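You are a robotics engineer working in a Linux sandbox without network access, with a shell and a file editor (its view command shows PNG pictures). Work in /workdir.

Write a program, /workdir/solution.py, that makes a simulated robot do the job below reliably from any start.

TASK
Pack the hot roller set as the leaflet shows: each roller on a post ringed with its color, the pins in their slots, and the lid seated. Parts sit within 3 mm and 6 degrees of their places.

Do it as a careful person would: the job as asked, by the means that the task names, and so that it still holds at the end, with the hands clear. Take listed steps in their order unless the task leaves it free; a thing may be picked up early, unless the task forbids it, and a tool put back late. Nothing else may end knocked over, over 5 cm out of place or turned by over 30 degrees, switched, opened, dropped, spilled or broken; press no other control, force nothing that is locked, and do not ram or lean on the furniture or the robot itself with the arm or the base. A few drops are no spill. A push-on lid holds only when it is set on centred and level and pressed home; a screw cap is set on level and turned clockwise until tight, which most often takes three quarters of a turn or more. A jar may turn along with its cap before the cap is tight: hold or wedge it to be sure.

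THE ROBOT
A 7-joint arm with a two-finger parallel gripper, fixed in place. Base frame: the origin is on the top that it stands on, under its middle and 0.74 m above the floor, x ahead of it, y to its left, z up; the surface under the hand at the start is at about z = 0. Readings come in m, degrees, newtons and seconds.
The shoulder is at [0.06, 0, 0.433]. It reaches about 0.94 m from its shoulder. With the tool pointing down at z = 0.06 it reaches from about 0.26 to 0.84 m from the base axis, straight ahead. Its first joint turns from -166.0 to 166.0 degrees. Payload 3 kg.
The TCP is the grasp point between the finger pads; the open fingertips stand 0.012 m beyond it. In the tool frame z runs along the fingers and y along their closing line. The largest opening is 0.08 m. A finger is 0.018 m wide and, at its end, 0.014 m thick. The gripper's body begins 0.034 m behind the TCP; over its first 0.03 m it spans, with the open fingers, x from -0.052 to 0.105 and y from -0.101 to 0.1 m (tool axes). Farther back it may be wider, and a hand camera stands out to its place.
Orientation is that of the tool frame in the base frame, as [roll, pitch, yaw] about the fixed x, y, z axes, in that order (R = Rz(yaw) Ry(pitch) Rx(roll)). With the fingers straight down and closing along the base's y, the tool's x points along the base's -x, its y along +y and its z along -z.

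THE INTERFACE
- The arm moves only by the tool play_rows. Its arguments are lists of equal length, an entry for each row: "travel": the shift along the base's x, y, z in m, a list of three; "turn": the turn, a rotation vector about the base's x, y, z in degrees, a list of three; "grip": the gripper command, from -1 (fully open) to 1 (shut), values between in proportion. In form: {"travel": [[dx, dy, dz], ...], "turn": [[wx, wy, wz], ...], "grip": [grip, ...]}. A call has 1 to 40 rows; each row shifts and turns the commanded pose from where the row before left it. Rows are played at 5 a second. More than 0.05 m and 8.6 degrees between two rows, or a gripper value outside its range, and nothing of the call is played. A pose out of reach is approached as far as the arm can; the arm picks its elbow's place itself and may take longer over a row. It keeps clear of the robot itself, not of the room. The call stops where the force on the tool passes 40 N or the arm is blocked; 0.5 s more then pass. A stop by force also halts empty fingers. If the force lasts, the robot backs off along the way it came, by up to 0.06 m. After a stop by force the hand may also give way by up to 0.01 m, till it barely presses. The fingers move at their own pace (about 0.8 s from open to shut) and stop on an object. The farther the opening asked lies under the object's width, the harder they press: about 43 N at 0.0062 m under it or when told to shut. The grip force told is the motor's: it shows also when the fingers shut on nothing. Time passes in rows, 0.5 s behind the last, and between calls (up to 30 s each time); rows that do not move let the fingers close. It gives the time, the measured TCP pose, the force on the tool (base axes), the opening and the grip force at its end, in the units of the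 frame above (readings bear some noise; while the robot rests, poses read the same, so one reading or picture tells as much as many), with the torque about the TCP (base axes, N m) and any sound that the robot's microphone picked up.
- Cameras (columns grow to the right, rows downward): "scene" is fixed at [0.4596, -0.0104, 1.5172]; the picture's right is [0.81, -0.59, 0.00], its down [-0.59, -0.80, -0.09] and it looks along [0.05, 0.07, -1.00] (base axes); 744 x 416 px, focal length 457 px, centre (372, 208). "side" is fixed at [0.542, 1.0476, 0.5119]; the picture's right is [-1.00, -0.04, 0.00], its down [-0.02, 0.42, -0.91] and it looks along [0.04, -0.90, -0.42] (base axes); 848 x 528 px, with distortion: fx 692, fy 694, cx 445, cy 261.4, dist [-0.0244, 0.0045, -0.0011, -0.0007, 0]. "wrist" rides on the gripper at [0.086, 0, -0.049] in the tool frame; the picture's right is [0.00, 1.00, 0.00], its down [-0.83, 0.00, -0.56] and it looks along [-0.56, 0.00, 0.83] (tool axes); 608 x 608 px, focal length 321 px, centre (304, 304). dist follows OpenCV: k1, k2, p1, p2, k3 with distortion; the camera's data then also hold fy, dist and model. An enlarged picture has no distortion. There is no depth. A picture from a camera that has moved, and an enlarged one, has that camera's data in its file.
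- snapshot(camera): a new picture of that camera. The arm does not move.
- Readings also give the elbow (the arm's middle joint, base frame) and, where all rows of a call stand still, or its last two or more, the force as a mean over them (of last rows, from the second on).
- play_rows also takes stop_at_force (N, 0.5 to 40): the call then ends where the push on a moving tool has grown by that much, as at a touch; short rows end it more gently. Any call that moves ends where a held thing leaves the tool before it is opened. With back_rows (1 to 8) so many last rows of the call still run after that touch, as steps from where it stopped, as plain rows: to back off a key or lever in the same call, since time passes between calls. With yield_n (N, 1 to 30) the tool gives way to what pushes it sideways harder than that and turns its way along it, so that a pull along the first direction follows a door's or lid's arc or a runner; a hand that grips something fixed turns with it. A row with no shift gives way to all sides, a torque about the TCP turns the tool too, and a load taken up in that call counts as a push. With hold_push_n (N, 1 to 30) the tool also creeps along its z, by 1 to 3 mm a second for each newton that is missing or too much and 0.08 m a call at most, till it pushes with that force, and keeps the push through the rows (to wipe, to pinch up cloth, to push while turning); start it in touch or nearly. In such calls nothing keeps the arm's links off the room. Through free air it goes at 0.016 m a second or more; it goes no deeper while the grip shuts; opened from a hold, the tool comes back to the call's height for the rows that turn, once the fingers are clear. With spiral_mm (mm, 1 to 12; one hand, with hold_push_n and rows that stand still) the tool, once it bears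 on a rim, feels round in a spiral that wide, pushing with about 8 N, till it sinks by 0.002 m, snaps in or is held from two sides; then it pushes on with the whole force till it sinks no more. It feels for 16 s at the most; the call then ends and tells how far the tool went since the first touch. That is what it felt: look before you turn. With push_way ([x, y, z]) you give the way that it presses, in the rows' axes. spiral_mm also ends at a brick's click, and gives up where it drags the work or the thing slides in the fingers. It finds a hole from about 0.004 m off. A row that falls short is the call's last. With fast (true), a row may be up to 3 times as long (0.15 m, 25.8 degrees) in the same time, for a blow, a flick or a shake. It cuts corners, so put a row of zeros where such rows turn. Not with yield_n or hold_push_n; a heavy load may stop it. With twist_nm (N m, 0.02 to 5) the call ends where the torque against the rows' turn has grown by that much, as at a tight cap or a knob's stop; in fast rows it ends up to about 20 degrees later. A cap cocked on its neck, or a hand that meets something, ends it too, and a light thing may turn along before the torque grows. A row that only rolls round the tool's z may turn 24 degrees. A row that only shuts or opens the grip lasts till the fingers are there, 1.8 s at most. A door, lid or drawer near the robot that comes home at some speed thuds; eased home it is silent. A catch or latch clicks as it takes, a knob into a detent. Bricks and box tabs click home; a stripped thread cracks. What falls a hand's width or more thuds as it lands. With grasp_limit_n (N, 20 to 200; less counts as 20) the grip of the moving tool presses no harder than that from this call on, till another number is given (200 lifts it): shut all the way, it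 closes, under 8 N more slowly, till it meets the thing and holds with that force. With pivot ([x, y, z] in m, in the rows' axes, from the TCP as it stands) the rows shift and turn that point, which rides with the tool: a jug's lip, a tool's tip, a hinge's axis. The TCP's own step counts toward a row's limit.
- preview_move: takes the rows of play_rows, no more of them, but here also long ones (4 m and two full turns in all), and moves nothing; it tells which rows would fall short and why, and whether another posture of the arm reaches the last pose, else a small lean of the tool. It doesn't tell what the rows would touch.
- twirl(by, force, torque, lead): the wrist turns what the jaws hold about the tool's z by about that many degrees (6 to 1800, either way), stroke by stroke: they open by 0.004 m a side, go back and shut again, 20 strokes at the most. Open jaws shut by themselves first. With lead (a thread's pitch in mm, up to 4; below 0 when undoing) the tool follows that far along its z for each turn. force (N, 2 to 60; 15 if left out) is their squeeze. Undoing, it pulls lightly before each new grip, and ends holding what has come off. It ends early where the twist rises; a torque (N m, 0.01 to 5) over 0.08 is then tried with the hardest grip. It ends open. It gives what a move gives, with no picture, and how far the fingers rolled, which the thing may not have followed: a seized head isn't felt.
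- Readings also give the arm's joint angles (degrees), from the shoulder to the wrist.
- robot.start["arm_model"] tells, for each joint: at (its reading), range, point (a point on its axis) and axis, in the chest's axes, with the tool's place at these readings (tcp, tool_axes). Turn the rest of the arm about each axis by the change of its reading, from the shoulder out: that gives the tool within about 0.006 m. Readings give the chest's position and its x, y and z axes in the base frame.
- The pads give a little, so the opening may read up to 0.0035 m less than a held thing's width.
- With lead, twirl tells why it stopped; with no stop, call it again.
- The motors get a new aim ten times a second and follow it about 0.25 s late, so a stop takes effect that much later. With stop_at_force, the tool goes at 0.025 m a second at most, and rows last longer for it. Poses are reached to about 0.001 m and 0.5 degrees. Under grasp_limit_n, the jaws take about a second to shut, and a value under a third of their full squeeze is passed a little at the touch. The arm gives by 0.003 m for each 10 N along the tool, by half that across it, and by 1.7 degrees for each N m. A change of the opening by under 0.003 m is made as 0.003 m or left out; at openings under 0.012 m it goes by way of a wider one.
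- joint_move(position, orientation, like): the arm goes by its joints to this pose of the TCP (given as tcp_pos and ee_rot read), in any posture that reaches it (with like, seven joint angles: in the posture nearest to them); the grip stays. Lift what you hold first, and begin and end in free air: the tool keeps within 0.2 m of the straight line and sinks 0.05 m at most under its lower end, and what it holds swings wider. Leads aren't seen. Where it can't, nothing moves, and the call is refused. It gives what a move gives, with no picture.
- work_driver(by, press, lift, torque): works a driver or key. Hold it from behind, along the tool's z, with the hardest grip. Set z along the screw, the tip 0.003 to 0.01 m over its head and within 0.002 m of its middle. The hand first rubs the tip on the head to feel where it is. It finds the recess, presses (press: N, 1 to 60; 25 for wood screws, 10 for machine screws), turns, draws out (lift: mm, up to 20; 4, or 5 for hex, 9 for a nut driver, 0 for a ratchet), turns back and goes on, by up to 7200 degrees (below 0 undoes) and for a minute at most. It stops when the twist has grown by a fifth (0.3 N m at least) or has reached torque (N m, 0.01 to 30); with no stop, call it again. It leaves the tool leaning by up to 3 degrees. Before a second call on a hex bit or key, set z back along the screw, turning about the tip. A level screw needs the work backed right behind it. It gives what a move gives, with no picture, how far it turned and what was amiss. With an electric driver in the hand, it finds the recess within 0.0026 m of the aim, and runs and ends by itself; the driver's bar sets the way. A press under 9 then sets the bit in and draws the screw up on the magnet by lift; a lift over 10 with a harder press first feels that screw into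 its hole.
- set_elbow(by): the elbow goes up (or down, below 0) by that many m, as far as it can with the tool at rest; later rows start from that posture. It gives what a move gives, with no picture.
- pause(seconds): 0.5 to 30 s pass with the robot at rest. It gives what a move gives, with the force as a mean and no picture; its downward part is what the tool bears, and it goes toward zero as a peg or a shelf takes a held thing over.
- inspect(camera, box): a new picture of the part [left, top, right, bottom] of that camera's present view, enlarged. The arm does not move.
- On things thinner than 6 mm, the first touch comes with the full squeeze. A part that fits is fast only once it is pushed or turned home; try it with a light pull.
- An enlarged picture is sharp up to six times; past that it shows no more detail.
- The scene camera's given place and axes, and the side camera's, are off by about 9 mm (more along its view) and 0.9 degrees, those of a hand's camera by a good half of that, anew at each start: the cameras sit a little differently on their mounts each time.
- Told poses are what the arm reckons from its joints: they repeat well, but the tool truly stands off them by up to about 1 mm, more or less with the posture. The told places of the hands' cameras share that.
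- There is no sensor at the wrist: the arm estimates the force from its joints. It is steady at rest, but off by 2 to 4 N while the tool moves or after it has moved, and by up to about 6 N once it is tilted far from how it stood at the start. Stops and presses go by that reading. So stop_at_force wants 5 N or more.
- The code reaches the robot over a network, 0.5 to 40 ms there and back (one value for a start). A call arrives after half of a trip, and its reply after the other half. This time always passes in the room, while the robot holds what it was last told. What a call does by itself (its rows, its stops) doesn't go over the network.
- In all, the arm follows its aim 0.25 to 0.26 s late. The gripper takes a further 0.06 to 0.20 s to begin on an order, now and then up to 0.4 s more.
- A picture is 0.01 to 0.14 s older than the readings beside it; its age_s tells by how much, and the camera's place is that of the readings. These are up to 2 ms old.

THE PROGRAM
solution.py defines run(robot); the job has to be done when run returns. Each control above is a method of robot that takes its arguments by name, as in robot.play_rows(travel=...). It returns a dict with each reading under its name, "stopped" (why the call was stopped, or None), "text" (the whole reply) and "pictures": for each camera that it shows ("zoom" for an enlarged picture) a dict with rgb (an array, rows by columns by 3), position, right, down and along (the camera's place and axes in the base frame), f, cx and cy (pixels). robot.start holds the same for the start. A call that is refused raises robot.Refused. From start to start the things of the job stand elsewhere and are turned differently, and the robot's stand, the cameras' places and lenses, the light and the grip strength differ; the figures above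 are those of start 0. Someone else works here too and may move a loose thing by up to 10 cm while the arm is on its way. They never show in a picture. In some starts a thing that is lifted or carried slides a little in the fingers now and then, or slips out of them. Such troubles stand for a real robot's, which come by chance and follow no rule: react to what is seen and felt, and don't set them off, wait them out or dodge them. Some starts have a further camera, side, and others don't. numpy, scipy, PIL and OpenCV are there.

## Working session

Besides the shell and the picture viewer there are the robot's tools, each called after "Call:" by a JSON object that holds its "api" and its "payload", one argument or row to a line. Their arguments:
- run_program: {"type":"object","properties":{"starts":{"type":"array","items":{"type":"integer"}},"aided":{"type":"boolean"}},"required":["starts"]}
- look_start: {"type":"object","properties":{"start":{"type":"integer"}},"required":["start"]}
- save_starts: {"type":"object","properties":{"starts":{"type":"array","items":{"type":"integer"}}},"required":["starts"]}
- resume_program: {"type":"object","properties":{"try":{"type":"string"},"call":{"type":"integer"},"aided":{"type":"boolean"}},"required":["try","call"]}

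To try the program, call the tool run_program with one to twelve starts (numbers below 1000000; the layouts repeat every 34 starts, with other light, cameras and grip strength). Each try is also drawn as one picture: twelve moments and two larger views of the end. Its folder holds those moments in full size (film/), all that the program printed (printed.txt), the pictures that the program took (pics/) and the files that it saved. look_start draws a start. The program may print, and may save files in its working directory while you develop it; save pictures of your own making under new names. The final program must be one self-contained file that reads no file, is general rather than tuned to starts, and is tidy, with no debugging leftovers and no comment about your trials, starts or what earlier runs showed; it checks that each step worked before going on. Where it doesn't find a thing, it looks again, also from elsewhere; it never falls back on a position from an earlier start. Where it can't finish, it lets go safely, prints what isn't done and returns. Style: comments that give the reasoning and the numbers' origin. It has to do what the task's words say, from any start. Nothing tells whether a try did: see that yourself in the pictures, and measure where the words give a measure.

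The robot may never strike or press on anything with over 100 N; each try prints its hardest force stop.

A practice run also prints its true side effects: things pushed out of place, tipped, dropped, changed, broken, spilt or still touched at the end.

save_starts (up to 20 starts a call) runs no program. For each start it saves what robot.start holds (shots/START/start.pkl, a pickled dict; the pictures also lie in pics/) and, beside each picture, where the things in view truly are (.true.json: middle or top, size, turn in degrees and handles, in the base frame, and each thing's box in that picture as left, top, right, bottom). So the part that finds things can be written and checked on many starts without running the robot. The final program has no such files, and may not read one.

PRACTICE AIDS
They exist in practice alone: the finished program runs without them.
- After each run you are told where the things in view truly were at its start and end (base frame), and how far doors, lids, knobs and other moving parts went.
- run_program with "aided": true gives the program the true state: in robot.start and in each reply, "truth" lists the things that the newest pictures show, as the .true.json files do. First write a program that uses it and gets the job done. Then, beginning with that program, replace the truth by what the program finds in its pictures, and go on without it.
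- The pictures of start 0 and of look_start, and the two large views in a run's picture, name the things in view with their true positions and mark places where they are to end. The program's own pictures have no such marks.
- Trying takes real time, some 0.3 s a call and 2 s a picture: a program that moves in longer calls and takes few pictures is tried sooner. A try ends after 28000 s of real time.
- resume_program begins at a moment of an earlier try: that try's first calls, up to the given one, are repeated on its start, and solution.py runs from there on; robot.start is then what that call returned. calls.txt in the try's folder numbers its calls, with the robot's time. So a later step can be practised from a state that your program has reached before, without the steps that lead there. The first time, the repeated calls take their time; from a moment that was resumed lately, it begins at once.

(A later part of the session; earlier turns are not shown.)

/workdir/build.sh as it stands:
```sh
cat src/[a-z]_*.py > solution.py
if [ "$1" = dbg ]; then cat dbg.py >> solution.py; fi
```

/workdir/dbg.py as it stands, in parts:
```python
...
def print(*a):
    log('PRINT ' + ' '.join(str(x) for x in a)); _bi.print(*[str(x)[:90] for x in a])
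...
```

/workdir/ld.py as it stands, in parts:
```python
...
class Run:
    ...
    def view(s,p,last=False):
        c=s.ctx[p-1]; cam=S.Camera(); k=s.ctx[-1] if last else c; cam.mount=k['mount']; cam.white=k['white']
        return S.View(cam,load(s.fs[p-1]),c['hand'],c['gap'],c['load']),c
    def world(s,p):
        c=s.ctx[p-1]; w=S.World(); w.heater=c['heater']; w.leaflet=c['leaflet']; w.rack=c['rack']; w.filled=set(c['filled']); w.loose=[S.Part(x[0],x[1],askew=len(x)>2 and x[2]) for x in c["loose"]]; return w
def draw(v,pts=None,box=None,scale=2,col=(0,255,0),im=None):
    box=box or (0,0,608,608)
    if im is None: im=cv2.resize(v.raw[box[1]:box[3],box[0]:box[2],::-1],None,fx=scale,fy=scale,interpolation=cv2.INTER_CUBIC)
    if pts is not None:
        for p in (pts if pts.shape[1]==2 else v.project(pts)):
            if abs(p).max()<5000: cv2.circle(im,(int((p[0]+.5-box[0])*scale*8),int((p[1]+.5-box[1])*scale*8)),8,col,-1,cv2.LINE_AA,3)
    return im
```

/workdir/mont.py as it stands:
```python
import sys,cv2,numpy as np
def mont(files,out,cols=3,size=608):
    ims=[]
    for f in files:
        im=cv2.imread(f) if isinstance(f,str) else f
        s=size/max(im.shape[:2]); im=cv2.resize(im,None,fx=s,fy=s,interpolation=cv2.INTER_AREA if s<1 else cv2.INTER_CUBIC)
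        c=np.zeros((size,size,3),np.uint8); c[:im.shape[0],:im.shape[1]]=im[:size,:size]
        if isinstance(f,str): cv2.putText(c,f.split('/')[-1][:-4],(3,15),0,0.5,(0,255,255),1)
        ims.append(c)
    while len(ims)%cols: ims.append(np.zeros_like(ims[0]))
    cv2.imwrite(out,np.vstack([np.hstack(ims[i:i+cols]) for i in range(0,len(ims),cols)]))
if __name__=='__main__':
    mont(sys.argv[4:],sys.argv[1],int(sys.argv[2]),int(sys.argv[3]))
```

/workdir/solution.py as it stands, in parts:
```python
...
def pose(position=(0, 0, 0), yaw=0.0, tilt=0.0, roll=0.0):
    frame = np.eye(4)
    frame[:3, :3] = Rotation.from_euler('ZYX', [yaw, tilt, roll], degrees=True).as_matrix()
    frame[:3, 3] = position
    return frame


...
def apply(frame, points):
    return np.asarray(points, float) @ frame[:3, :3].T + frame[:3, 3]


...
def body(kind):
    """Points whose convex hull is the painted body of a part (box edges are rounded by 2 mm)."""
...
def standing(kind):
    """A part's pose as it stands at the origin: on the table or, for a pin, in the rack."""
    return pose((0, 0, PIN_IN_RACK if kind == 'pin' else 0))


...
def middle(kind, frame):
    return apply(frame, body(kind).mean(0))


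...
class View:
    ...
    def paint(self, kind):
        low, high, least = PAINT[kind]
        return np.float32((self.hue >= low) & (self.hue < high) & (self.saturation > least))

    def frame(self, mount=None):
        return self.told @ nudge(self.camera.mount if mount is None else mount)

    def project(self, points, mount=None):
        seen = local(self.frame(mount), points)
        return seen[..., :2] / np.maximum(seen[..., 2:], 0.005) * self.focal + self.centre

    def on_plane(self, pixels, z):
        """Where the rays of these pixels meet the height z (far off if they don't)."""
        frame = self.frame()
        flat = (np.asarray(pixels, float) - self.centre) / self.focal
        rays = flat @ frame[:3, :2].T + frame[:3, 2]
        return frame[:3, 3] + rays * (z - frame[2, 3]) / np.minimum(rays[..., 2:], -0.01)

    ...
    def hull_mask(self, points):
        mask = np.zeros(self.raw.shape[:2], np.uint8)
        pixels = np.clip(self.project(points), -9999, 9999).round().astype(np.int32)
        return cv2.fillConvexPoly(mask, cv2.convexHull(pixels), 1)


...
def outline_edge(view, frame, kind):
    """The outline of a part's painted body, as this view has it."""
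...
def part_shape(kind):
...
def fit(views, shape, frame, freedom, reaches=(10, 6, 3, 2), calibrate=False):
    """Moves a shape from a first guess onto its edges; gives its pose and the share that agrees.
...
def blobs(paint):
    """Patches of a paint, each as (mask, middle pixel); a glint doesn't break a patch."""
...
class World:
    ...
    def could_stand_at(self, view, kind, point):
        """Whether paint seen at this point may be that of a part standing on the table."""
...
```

```bash
cd /workdir && sed -n 95,175p src/b_vision.py; cat dbg.py rep.py ld.py
```

```text
                                     np.arange(low[1], high[1], step), indexing='ij')

    def points(self, z):
        return np.dstack([self.x, self.y, np.full_like(self.x, z)])

    def mosaic(self, views, images, z):
        """The mean of the images over the views that show each cell; zero where none does."""
        total = weight = 0
        for view, image in zip(views, images):
            pixels = view.project(self.points(z))
            total = total + view.read(image * view.clear, pixels)
            weight = weight + view.read(view.clear, pixels)
        return total / np.maximum(weight, 0.5)


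TABLE_AREA = ((-0.35, -1.0), (1.05, 1.0))    # all that the arm can reach, and a little more


def best_match(views, grid, template, allowed=lambda yaw: True):
    """Tries a template at every cell and yaw; gives the best pose and its score.

    The template is a list of (images, points, weight): the images, one for each view, should be
    high at the points, which share one height.
    """
    margin = int(max(np.hypot(p[:, 0], p[:, 1]).max() for _, p, _ in template) / grid.step) + 2
    layers = [np.pad(grid.mosaic(views, images, points[0, 2]) * weight / len(points), margin)
              for images, points, weight in template]
    rows, columns = grid.x.shape
    best = (None, -np.inf)
    for yaw in range(0, 360, 3):
        score = np.zeros((rows, columns), np.float32)
        for layer, (_, points, _) in zip(layers, template):
            offsets = np.round(apply(pose(yaw=yaw), points)[:, :2] / grid.step).astype(int)
            for i, j in offsets + margin:
                score += layer[i:i + rows, j:j + columns]
        score = np.where(allowed(yaw), score, -np.inf)
        cell = np.unravel_index(score.argmax(), score.shape)
        if score[cell] > best[1]:
            best = (pose((grid.x[cell], grid.y[cell], 0), yaw), score[cell])
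    return best


# ---------------------------------------------------------------------------------------------
# Fitting a shape to its edges. An edge is (points, outward directions, directions along it, name
# in CONTRAST), in the thing's own frame.

def rectangle_edges(centre, half, contrast, step):
    edges = []
    for axis, side in itertools.product((0, 1), (-1, 1)):
        count = int(2 * half[1 - axis] / step) + 1
        outward = side * np.eye(3)[axis]
        along = (np.arange(count) + 0.5) / count * 1.7 - 0.85         # corners are rounded
        points = centre + outward * half[axis] + np.outer(along * half[1 - axis], np.eye(3)[1 - axis])
        edges.append((points, np.tile(outward, (count, 1)), np.eye(3)[1 - axis], contrast))
    return edges


def circle_edge(centre, radius, contrast, count):
    outward = circle(1, 0, count)
    return centre + radius * outward, outward, np.cross((0, 0, 1), outward), contrast


def outline_edge(view, frame, kind):
    """The outline of a part's painted body, as this view has it."""
    points = body(kind)
    pixels = view.project(apply(frame, points))
    order = cv2.convexHull(pixels.astype(np.float32), returnPoints=False)[:, 0]
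    order = np.append(order, order[0])
    run = np.append(0, np.cumsum(np.linalg.norm(np.diff(pixels[order], axis=0), axis=1) + 1e-9))
    stations = np.linspace(0, run[-1], 48, endpoint=False)
    outline = np.stack([np.interp(stations, run, points[order, k]) for k in range(3)], 1)
    along = np.diff(points[order], axis=0)[np.searchsorted(run, stations, 'right') - 1]
    return outline, outline - points.mean(0), along, kind


def part_shape(kind):
    def shape(view, frame):
        edges = [outline_edge(view, frame, kind)]
        if kind == 'lid':                    # the clear lid shows a tinted line round its top
            edges += rectangle_edges((0, 0, LID[2][1]), (LID[0][1], LID[1][1]), 'lid', 0.008)
        return edges


# ---- dev only
import time as _time, builtins as _bi
_T = {'truth': [], 'n': 0, 'pic': 0, 'job': None}
def _near(kind, p):
    c = [t for t in _T['truth'] if kind in t['name']]
    return min(c, key=lambda t: np.linalg.norm(np.array(t['centre']) - p), default=None)
def _err(kind, frame):
    c = apply(frame, (0, 0, {'lid': .0505, 'heater': .046}.get(kind, .031))); t = _near(kind, c)
    if t is None: return ''
    e = (c - t['centre']) * 1000
    y = '' if kind in ROLLER_RADIUS else ' yaw%.1f' % ((angles(frame)[0] - t['yaw'] + 90) % 180 - 90)
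    return 'ERR(%.1f %.1f %.1f%s tilt %s)' % (*e, y, t['tilt'])
def log(s):
    _OUT.write('[%d p%d t%.0f] %s\n' % (_T['n'], _T['pic'], _T['job'].arm.reading['time_s'], s)); _OUT.flush()
def _wrap(cls, meth, after):
    f = getattr(cls, meth) if isinstance(cls, type) else cls[meth]
    def g(*a, **k):
        r = f(*a, **k); after(r, *a, **k); return r
    if isinstance(cls, type): setattr(cls, meth, g)
    else: cls[meth] = g
def _plan(p, pl, kind):
    if p is None: return log('plan NONE ' + ' '.join(str(np.round(x.frame[:2, 3], 3)) for x in pl.world.parts(kind)))
    log('plan %s%s m%.1f z%.3f %s w%.3f s%.4f pick r%.2f %s place r%.2f %s drop %.3f seat %s' % (p.part.kind, '*' * int(p.part.askew), p.merit, p.grasp.grip[2, 3], np.round(angles(p.grasp.grip)[:2]), p.grasp.width, p.grasp.slack, polar(p.pick[:3, 3])[0], np.round([wrist_turn(p.pick), angles(p.pick)[1]]), polar(p.place[:3, 3])[0], np.round([wrist_turn(p.place), angles(p.place)[1]]), p.drop, p.seat))
_wrap(Planner, 'choose', _plan)
_wrap(Job, 'approach', lambda r, j, p: log('approach %s %s' % (r, _err(p.part.kind, p.part.frame))))
_wrap(Job, 'grip', lambda r, j, p: log('grip gap %.4f' % j.arm.gap))
_wrap(Job, 'calibrate', lambda r, j: log('calibrate share %.2f mount %s %s %s' % (_T['share'], np.round(j.camera.mount[:3] * 1000, 1), np.round(np.degrees(j.camera.mount[3:]), 2), _err('heater', j.world.heater))))
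def _fit(r, views, shape, frame, *a, **k): _T['share'] = r[1]; _T['fit'] = r[0]; _T['moved'] = 1000 * apart(r[0], frame)
_wrap(globals(), 'fit', _fit)
_wrap(World, 'measure_heater', lambda r, w, *a: log('heater %s share %.2f moved %.1f %s' % (r, _T['share'], _T['moved'], _err('heater', _T['fit']))))
def _seated(r, w, views, i):
    k = SEATS[i][0]
    if k in ROLLER_RADIUS: return r or log('seated %d False' % i)
    log('seated %d %s share %.2f off %s %s' % (i, r, _T['share'], np.round(1000 * local(w.seat(i), _T['fit'][:3, 3]), 1), np.round(angles(np.linalg.inv(w.seat(i)) @ _T['fit']), 1)))
_wrap(World, 'is_seated', _seated)
_wrap(globals(), 'locate', lambda r, v, e, kind, near: log('locate %s near %s share %.2f -> %s' % (kind, np.round(near, 3), _T['share'], None if r is None else '%s axis %s %s' % (np.round(middle(kind, r), 3), np.round(r[:3, 2], 2), _err(kind, r)))))
_wrap(World, 'adopt', lambda r, w, kind, f: log('adopt ' + ' '.join('%s%s %s' % (np.round(middle(kind, p.frame), 3), '*' * int(p.askew), np.round(p.frame[:3, 2], 2)) for p in w.parts(kind)[-1:]) + ' filled %d' % len(w.filled)))
_seek = Job.seek
def _sk(self, kind, near):
    log('seek %s missing %d near %s' % (kind, self.world.missing(kind), None if near is None else np.round(near, 3))); return _seek(self, kind, near)
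Job.seek = _sk
def _aim(r, j, p): _T['goal'] = r
_wrap(Job, 'aim', _aim)
def _mv(r, arm, goal, guarded=False):
    d = 1000 * np.linalg.norm(arm.hand[:3, 3] - goal[:3, 3])
    if d > 2 or r: log('move short %.1f guarded %s F %s %s' % (d, guarded, arm.reading['wrist_force'], 'STOP' if r else arm.reading['text'][:600].replace('\n', ' | ') if d > 5 else ''))
_wrap(Arm, 'move', _mv)
class _Spy:
    def __init__(s, r): s._r = r
    def __getattr__(s, k):
        f = getattr(s._r, k)
        if k in ('start', 'Refused'): return f
        def g(**kw):
            _T['n'] += 1
            o = f(**kw)
            if k == 'snapshot': _T['pic'] += 1; _T['truth'] = o.get('truth') or []
            if isinstance(_T['truth'], dict): _T['truth'] = _T['truth'].get('things', [])
            if k == 'preview_move':
                if 'would fall short' in o: _OUT.write('   preview: %s\n' % str(o['would fall short'])[:150])
            elif (o.get('stopped') and 'as was asked' not in o['stopped']) or 'sound' in o['text']:
                _OUT.write('   [%d] %s stopped=%s %s\n' % (_T['n'], k, str(o.get('stopped'))[:70], [l for l in o['text'].split('\n') if 'sound' in l]))
            return o
        return g
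_CTX = []
def _pic(v, self):
    w = self.world
    _CTX.append(dict(hand=v.hand, gap=v.gap, mount=self.camera.mount.copy(), white=self.camera.white, held=self.held, kind=self.kind, heater=w.heater, leaflet=w.leaflet, rack=w.rack, filled=set(w.filled), loose=[(p.kind, p.frame, p.askew) for p in w.loose], truth=_T['truth'], call=_T['n'], load=v.load))
    if self.held is not None:
        t = _near(self.kind, apply(v.hand @ self.held, (0, 0, .031)))
        if t:
            e = local(v.hand, t['centre']) - apply(self.held, (0, 0, .0505 if self.kind == 'lid' else .031))
            _OUT.write('   true in hand %s tilt %s gap %.4f\n' % (np.round(e * 1000, 1), t['tilt'], v.gap))
_wrap(Job, 'picture', _pic)
_wrap(Job, '__init__', lambda r, j, robot: _T.update(job=j))
_run = run
def print(*a):
    log('PRINT ' + ' '.join(str(x) for x in a)); _bi.print(*[str(x)[:90] for x in a])
def run(robot):
    global _OUT
    _OUT = open('log.txt', 'w'); t0 = _time.process_time()
    try: _run(_Spy(robot))
    except Exception:
        import traceback; _OUT.write(traceback.format_exc()); raise
    finally: _OUT.write('cpu %.0f sim %.0f\n' % (_time.process_time() - t0, _T['job'].arm.reading['time_s'])); _OUT.close(); import pickle; pickle.dump(_CTX, open('ctx.pkl', 'wb'))
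import sys,glob,re,os
N=int(os.environ.get("N",14)); W=int(os.environ.get("W",135))
for d in sorted(glob.glob(f'runs/{sys.argv[1]}_start{sys.argv[2] if sys.argv[2:] else "*"}'),key=lambda d:int(d.split('start')[1])):
    L=open(d+'/log.txt').read().split('\n'); plan=''; npre=0; nshow=0; out=[]
    for l in L:
        show=False; num=lambda pat:[float(x) for x in re.search(pat,l).group(1).split()]
        if ' plan ' in l:
            plan=l
            if 'NONE' in l or '*' in l or 'seat None' in l: show=True; plan=''
        elif 'preview:' in l: npre+=1
        elif 'true in hand' in l:
            e=num(r'\[(.*?)\]'); show=max(abs(e[0]),abs(e[1]))>2.6 or abs(e[2])>6 or num(r'tilt (\S+)')[0]>3
        elif ' calibrate ' in l: show=num(r'share (\S+)')[0]<.85
        elif '] heater ' in l: show='False' in l or num(r'moved (\S+)')[0]>3
        elif ' approach ' in l: show=False
        elif '] grip ' in l: show=False
        elif '] move short' in l: show=num(r'short (\S+)')[0]>7
        elif '] seated ' in l: show='False' in l and not 'seated 14' in l
        elif '] seek' in l: show='missing 0' not in l
        elif l.startswith('cpu') or 'PRINT Done' in l: pass
        else: show=bool(l.strip())
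        if show:
            if plan and nshow<N: out.append('   '+re.sub(r'\[\d+ p\d+ t\d+\] plan ','',plan)[:W]); plan=''
            nshow+=1
            if nshow<=N or "Not done" in l or 'Error' in l: out.append(l[:W])
    print('==',d,'DONE' if any('PRINT Done' in l for l in L) else 'FAIL','previews failed',npre,L[-2]); print('\n'.join(out)) if out else None
import glob,pickle,numpy as np,cv2
from geo import load
import solution as S
from mont import mont
class Run:
    def __init__(s,d):
        s.d=d if d.startswith('runs') else 'runs/'+d; s.fs=sorted(glob.glob(s.d+'/pics/*_wrist.png'),key=lambda f:int(f.split('/')[-1].split('_')[0]))[1:]; s.ctx=pickle.load(open(s.d+'/ctx.pkl','rb'))
    def view(s,p,last=False):
        c=s.ctx[p-1]; cam=S.Camera(); k=s.ctx[-1] if last else c; cam.mount=k['mount']; cam.white=k['white']
        return S.View(cam,load(s.fs[p-1]),c['hand'],c['gap'],c['load']),c
    def world(s,p):
        c=s.ctx[p-1]; w=S.World(); w.heater=c['heater']; w.leaflet=c['leaflet']; w.rack=c['rack']; w.filled=set(c['filled']); w.loose=[S.Part(x[0],x[1],askew=len(x)>2 and x[2]) for x in c["loose"]]; return w
def draw(v,pts=None,box=None,scale=2,col=(0,255,0),im=None):
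    box=box or (0,0,608,608)
    if im is None: im=cv2.resize(v.raw[box[1]:box[3],box[0]:box[2],::-1],None,fx=scale,fy=scale,interpolation=cv2.INTER_CUBIC)
    if pts is not None:
        for p in (pts if pts.shape[1]==2 else v.project(pts)):
            if abs(p).max()<5000: cv2.circle(im,(int((p[0]+.5-box[0])*scale*8),int((p[1]+.5-box[1])*scale*8)),8,col,-1,cv2.LINE_AA,3)
    return im
```

```bash
cd /workdir && grep -n "pin" runs/011_start45/log.txt | head -40; cat runs/011_start45/log.txt | sed -n '/plan pin/,$p' | head -60 | cut -c1-170
```

```text
69:[247 p44 t330] seek pin missing 0 near [ 0.226 -0.131  0.004]
70:[252 p45 t334] plan pin m-2.2 z0.062 [ 0. 20.] w0.006 s0.0080 pick r0.26 [-66.  20.] place r0.28 [-60.  20.] drop 0.000 seat None
74:[262 p46 t353] seek pin missing 0 near [ 0.226 -0.146  0.   ]
75:[270 p48 t364] plan pin m-11.1 z0.062 [90. 30.] w0.023 s0.0080 pick r0.21 [35. 30.] place r0.36 [18. 30.] drop 0.000 seat 10
77:[274 p49 t371] seek pin missing 1 near [ 0.216 -0.139  0.058]
78:[279 p50 t376] plan pin m-7.9 z0.062 [90. 30.] w0.023 s0.0080 pick r0.21 [34. 30.] place r0.36 [18. 30.] drop 0.000 seat 10
80:[283 p51 t381] seek pin missing 1 near [ 0.216 -0.141  0.058]
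81:[287 p52 t384] plan pin m-7.4 z0.062 [90. 30.] w0.023 s0.0080 pick r0.21 [33. 30.] place r0.36 [18. 30.] drop 0.000 seat 10
83:[291 p53 t389] seek pin missing 1 near [ 0.216 -0.141  0.058]
84:[295 p54 t392] plan pin m-7.8 z0.062 [90. 30.] w0.023 s0.0080 pick r0.21 [35. 30.] place r0.36 [18. 30.] drop 0.000 seat 10
86:[299 p55 t397] seek pin missing 1 near [ 0.216 -0.14   0.058]
87:[303 p56 t401] plan pin m-7.6 z0.062 [90. 30.] w0.023 s0.0080 pick r0.21 [34. 30.] place r0.36 [18. 30.] drop 0.000 seat 10
89:[307 p57 t406] seek pin missing 1 near [ 0.216 -0.141  0.058]
90:[311 p58 t409] plan pin m-6.9 z0.062 [90. 30.] w0.023 s0.0080 pick r0.21 [32. 30.] place r0.36 [18. 30.] drop 0.000 seat 10
92:[315 p59 t414] seek pin missing 1 near [ 0.216 -0.14   0.058]
93:[319 p60 t417] plan pin m-7.4 z0.062 [90. 30.] w0.023 s0.0080 pick r0.21 [33. 30.] place r0.36 [18. 30.] drop 0.000 seat 10
95:[324 p61 t426] PRINT Not done; still to be packed: 5 x pin, 1 x lid.
[252 p45 t334] plan pin m-2.2 z0.062 [ 0. 20.] w0.006 s0.0080 pick r0.26 [-66.  20.] place r0.28 [-60.  20.] drop 0.000 seat None
[256 p46 t345] approach True ERR(-2.6 0.8 0.0 yaw-1.0 tilt 3)
[259 p46 t350] grip gap 0.0053
[260 p46 t351] move short 14.9 guarded True F [-2.6, -2.5, -0.4] STOP
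[262 p46 t353] seek pin missing 0 near [ 0.226 -0.146  0.   ]
[270 p48 t364] plan pin m-11.1 z0.062 [90. 30.] w0.023 s0.0080 pick r0.21 [35. 30.] place r0.36 [18. 30.] drop 0.000 seat 10
[274 p49 t371] approach False ERR(-4.2 0.9 0.0 yaw1.0 tilt 7)
[274 p49 t371] seek pin missing 1 near [ 0.216 -0.139  0.058]
[279 p50 t376] plan pin m-7.9 z0.062 [90. 30.] w0.023 s0.0080 pick r0.21 [34. 30.] place r0.36 [18. 30.] drop 0.000 seat 10
[283 p51 t381] approach False ERR(-4.1 -0.6 0.0 yaw0.3 tilt 7)
[283 p51 t381] seek pin missing 1 near [ 0.216 -0.141  0.058]
[287 p52 t384] plan pin m-7.4 z0.062 [90. 30.] w0.023 s0.0080 pick r0.21 [33. 30.] place r0.36 [18. 30.] drop 0.000 seat 10
[291 p53 t389] approach False ERR(-4.1 -0.8 0.0 yaw-1.3 tilt 7)
[291 p53 t389] seek pin missing 1 near [ 0.216 -0.141  0.058]
[295 p54 t392] plan pin m-7.8 z0.062 [90. 30.] w0.023 s0.0080 pick r0.21 [35. 30.] place r0.36 [18. 30.] drop 0.000 seat 10
[299 p55 t397] approach False ERR(-4.1 -0.3 0.0 yaw1.0 tilt 7)
[299 p55 t397] seek pin missing 1 near [ 0.216 -0.14   0.058]
[303 p56 t401] plan pin m-7.6 z0.062 [90. 30.] w0.023 s0.0080 pick r0.21 [34. 30.] place r0.36 [18. 30.] drop 0.000 seat 10
[307 p57 t406] approach False ERR(-4.1 -0.6 0.0 yaw0.2 tilt 7)
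[307 p57 t406] seek pin missing 1 near [ 0.216 -0.141  0.058]
[311 p58 t409] plan pin m-6.9 z0.062 [90. 30.] w0.023 s0.0080 pick r0.21 [32. 30.] place r0.36 [18. 30.] drop 0.000 seat 10
[315 p59 t414] approach False ERR(-4.0 -0.5 0.0 yaw-1.6 tilt 7)
[315 p59 t414] seek pin missing 1 near [ 0.216 -0.14   0.058]
[319 p60 t417] plan pin m-7.4 z0.062 [90. 30.] w0.023 s0.0080 pick r0.21 [33. 30.] place r0.36 [18. 30.] drop 0.000 seat 10
[323 p61 t422] approach False ERR(-4.4 -0.4 0.0 yaw-1.0 tilt 7)
[324 p61 t426] PRINT Not done; still to be packed: 5 x pin, 1 x lid.
cpu 42 sim 426
```

```bash
cd /workdir; cat pt.sh plantest.py
```

```text
sh build.sh; export OMP_NUM_THREADS=1; L=${@:-$(seq 0 33)}; echo $L | tr ' ' '\n' | xargs -P2 -n1 python3 plantest.py | sort -n | sed -E 's/ (ju|la|sm|pi):t-?[12]0( |$)/\2/g;s/ (ju|la|sm|pi):t-?[12]0( |$)/\2/g; s/ pi:(t10)?d3//g'
import sys,time,pickle,os,numpy as np
from geo import truth
import solution as S
LEAF=pickle.load(open('leaf.pkl','rb')) if os.path.exists('leaf.pkl') else {}
class Fake:
    start=dict(tcp_pos=[.4,0,.35],ee_rot=[180,0,180],finger_gap=.08,time_s=0)
class FA(S.Arm):
    hand=None; gap=.08
    def can_follow(s,p): return True
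class AllTable:
    clear=1
    def sample(s,im,pts): return np.ones(len(pts))
def world(s):
    w=S.World(); w.leaflet=LEAF.get(s); seen=[]
    for t in truth(s):
        k=t['name'].replace('roller','').strip(); c=t['centre']
        F=S.pose((c[0],c[1],.004*(k=='pin')),0 if k in S.ROLLER_RADIUS else t['yaw'])
        if k=='heater': w.heater=F
        else: w.loose.append(S.Part(k,F))
    pins=w.parts('pin')
    if pins: w.rack=S.pose(np.r_[np.mean([p.frame[:2,3] for p in pins],0),0],S.angles(pins[0].frame)[0])
    return w
def job(s):
    j=S.Job(Fake); j.arm=FA(Fake); j.arm.hand=S.pose((.4,0,.35)); j.world=w=world(s); j.planner=S.Planner(w,j.arm); j.planner.table=[(AllTable(),1)]
    return j
def do(j,kind,out):
    w=j.world; j.kind=kind; p=j.planner.choose(kind)
    if p is None:
        out.append('FAIL:%s(%s)'%(kind,' '.join('%.2f'%S.polar(x.frame[:3,3])[0] for x in w.parts(kind)))); return None
    part=p.part; a=S.angles(p.grasp.grip); tag=''
    j.arm.gap=p.grasp.approach_gap
    if j.route(S.backed_off(p.pick,S.HOVER)) is None: tag+='!R1'
    if p.draws_rack:
        sh=p.place[:3,3]-p.pick[:3,3]
        if S.turned(p.pick,p.place)<4:
            w.rack=S.pose(sh)@w.rack; j.planner.drawn+=sh
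            for x in w.parts('pin'): x.frame=S.pose(sh)@x.frame
            out.append('RACK%st%d%s'%(np.round(sh[:2]*1000).astype(int).tolist(),round(a[1]),tag))
        else: part.frame=S.pose(sh*(1,1,0))@part.frame; out.append('LEAN')
        return p
    j.arm.hand=S.raised(p.pick,S.HOVER); w.loose.remove(part); j.carried=p; j.arm.gap=p.grasp.width
    g=j.bulk.lifted(p.place,S.CRUISE if p.seat is not None else S.HOVER)
    if j.route(g) is None: tag+='!R2'
    j.arm.hand=S.raised(p.place,S.HOVER+.01); j.carried=None
    if p.seat is None: w.adopt(kind,p.place@np.linalg.inv(p.grasp.grip)); tag+='~'+'L'*int(w.loose[-1].askew)
    else: w.filled.add(p.seat)
    if part.askew: tag+='*'
    if p.grasp.width>.06 or p.grasp.width==.023: tag+='W'
    if p.grasp.slack<.005: tag+='n'
    if abs(a[1])>1: tag+='t%d'%round(a[1])
    if p.drop and kind!='pin': tag+='d%d'%(p.drop*1000)
    if p.merit<0: tag+='m%d'%p.merit
    if tag: out.append(kind[:2]+':'+tag)
    return p
def test(s):
    j=job(s); w=j.world; out=[]
    for kind in S.KINDS:
        n=0
        while w.open_seats(kind) and w.parts(kind) and n<10:
            n+=1
            if do(j,kind,out) is None: w.filled|=set(w.open_seats(kind)); [w.loose.remove(x) for x in w.parts(kind)]
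    return out
if __name__=='__main__':
    for s in (map(int,sys.argv[1:]) if sys.argv[1:] else range(34)):
        t=time.time(); print(s,' '.join(test(s)),'%.0fs'%(time.time()-t),flush=True)
```

```bash
cd /workdir && sh build.sh && cat > t10.py <<'EOF'
from ld import *
import solution as S
R=Run('011_start45'); ims=[]
for p in (45,46,47,48,49,50):
    v,c=R.view(p); w=R.world(p)
    pins=[t for t in c['truth'] if 'pin' in t['name']]
    h=S.middle('pin',S.standing('pin'))[2]
    print('p',p,'eye',np.round(v.frame()[:3,3],3))
    im=None
    ctr=v.project(np.array([[.22,-.145,.05]]))[0].astype(int); box=(max(ctr[0]-110,0),max(ctr[1]-110,0),min(ctr[0]+110,608),min(ctr[1]+110,608))
    im=draw(v,None,box,2.5)
    for mask,pix in S.blobs(v.paint('pin')):
        pt=v.on_plane(pix,h)
        def overlap(frame):
            hull = v.hull_mask(S.apply(frame, S.body('pin'))) > 0
            return np.count_nonzero(hull & mask) / max(np.count_nonzero(hull | mask), 1)
        g=max((S.pose((pt[0],pt[1],0),y)@S.standing('pin') for y in range(0,180,12)),key=overlap)
        f,sh=S.fit([v],S.part_shape('pin'),g,S.ON_TABLE,reaches=(5,3,2))
        e=v.frame()[:3,3]-pt
        print('  ',np.round(pt,3),mask.sum(),'ov %.2f -> %.2f share %.2f'%(overlap(g),overlap(f),sh),np.round(f[:2,3],4),'slant %.0f d %.2f'%(np.degrees(np.arccos(e[2]/np.linalg.norm(e))),np.linalg.norm(e)), w.could_stand_at(v,'pin',pt))
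        im=draw(v,S.apply(f,S.outline_edge(v,f,'pin')[0]),box,2.5,im=im)
    ims.append(im)
mont(ims,'pics/m.png',3,500)
EOF
python3 t10.py
```

```text
p 45 eye [ 0.22  -0.192  0.364]
   [ 0.605 -0.148  0.058] 159 ov 0.61 -> 0.57 share 0.75 [ 0.602  -0.1473] slant 52 d 0.49 False
   [ 0.283 -0.133  0.058] 166 ov 0.64 -> 0.62 share 0.62 [ 0.2827 -0.133 ] slant 16 d 0.32 True
   [ 0.253 -0.132  0.058] 192 ov 0.70 -> 0.72 share 0.79 [ 0.2523 -0.1327] slant 13 d 0.31 True
   [ 0.228 -0.132  0.058] 260 ov 0.86 -> 0.79 share 0.92 [ 0.2283 -0.1321] slant 11 d 0.31 True
   [ 0.198 -0.131  0.058] 259 ov 0.71 -> 0.72 share 0.81 [ 0.1985 -0.1312] slant 12 d 0.31 True
   [ 0.168 -0.13   0.058] 316 ov 0.67 -> 0.65 share 0.71 [ 0.169  -0.1298] slant 15 d 0.32 True
p 46 eye [ 0.285 -0.069  0.197]
   [ 0.168 -0.129  0.058] 1291 ov 0.77 -> 0.77 share 0.69 [ 0.1682 -0.1296] slant 43 d 0.19 True
   [ 0.198 -0.13   0.058] 1084 ov 0.77 -> 0.77 share 0.69 [ 0.1982 -0.1304] slant 37 d 0.17 True
   [ 0.228 -0.131  0.058] 767 ov 0.68 -> 0.67 share 0.69 [ 0.2284 -0.1313] slant 31 d 0.16 True
   [ 0.252 -0.132  0.058] 712 ov 0.73 -> 0.72 share 0.92 [ 0.2527 -0.1319] slant 27 d 0.16 True
   [ 0.282 -0.133  0.058] 601 ov 0.74 -> 0.75 share 0.92 [ 0.2824 -0.1322] slant 25 d 0.15 True
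p 47 eye [ 0.269 -0.123  0.365]
   [ 0.157 -0.13   0.058] 324 ov 0.77 -> 0.77 share 0.90 [ 0.1568 -0.1312] slant 20 d 0.33 True
   [ 0.196 -0.137  0.058] 214 ov 0.60 -> 0.61 share 0.46 [ 0.1958 -0.1371] slant 14 d 0.32 True
   [ 0.216 -0.139  0.058] 268 ov 0.77 -> 0.78 share 0.88 [ 0.2161 -0.139 ] slant 10 d 0.31 True
   [ 0.254 -0.145  0.058] 214 ov 0.76 -> 0.77 share 0.88 [ 0.2536 -0.1456] slant 5 d 0.31 True
   [ 0.282 -0.147  0.058] 253 ov 0.80 -> 0.80 share 0.90 [ 0.2819 -0.1485] slant 5 d 0.31 True
p 48 eye [ 0.301 -0.307  0.244]
   [ 0.156 -0.13   0.058] 388 ov 0.84 -> 0.87 share 1.00 [ 0.1561 -0.1299] slant 51 d 0.30 True
   [ 0.196 -0.137  0.058] 280 ov 0.68 -> 0.67 share 0.85 [ 0.1966 -0.137 ] slant 47 d 0.27 True
   [ 0.216 -0.14   0.058] 339 ov 0.81 -> 0.79 share 0.90 [ 0.2158 -0.1391] slant 45 d 0.26 True
   [ 0.253 -0.145  0.058] 244 ov 0.62 -> 0.64 share 0.85 [ 0.2539 -0.1456] slant 42 d 0.25 True
   [ 0.282 -0.148  0.058] 235 ov 0.65 -> 0.65 share 0.83 [ 0.2819 -0.147 ] slant 41 d 0.25 True
p 49 eye [ 0.166 -0.137  0.205]
   [ 0.283 -0.148  0.058] 1374 ov 0.86 -> 0.86 share 0.83 [ 0.2825 -0.148 ] slant 39 d 0.19 True
   [ 0.255 -0.145  0.058] 1308 ov 0.90 -> 0.93 share 1.00 [ 0.2543 -0.1447] slant 31 d 0.17 True
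   [ 0.217 -0.14   0.058] 698 ov 0.64 -> 0.64 share 0.48 [ 0.2153 -0.1399] slant 19 d 0.16 True
   [ 0.197 -0.136  0.058] 902 ov 0.89 -> 0.92 share 0.69 [ 0.1969 -0.1364] slant 12 d 0.15 True
   [ 0.156 -0.13   0.058] 650 ov 0.80 -> 0.79 share 0.52 [ 0.1565 -0.131 ] slant 5 d 0.15 True
p 50 eye [ 0.205 -0.172  0.365]
   [ 0.601 -0.149  0.058] 150 ov 0.61 -> 0.57 share 0.83 [ 0.5945 -0.1463] slant 52 d 0.50 False
   [ 0.283 -0.148  0.058] 219 ov 0.75 -> 0.75 share 0.85 [ 0.2823 -0.1476] slant 15 d 0.32 True
   [ 0.254 -0.145  0.058] 227 ov 0.74 -> 0.75 share 0.94 [ 0.2541 -0.1459] slant 10 d 0.31 True
   [ 0.216 -0.14   0.058] 269 ov 0.83 -> 0.84 share 0.90 [ 0.2159 -0.1406] slant 6 d 0.31 True
   [ 0.197 -0.137  0.058] 323 ov 0.79 -> 0.80 share 0.90 [ 0.1967 -0.1375] slant 7 d 0.31 True
```

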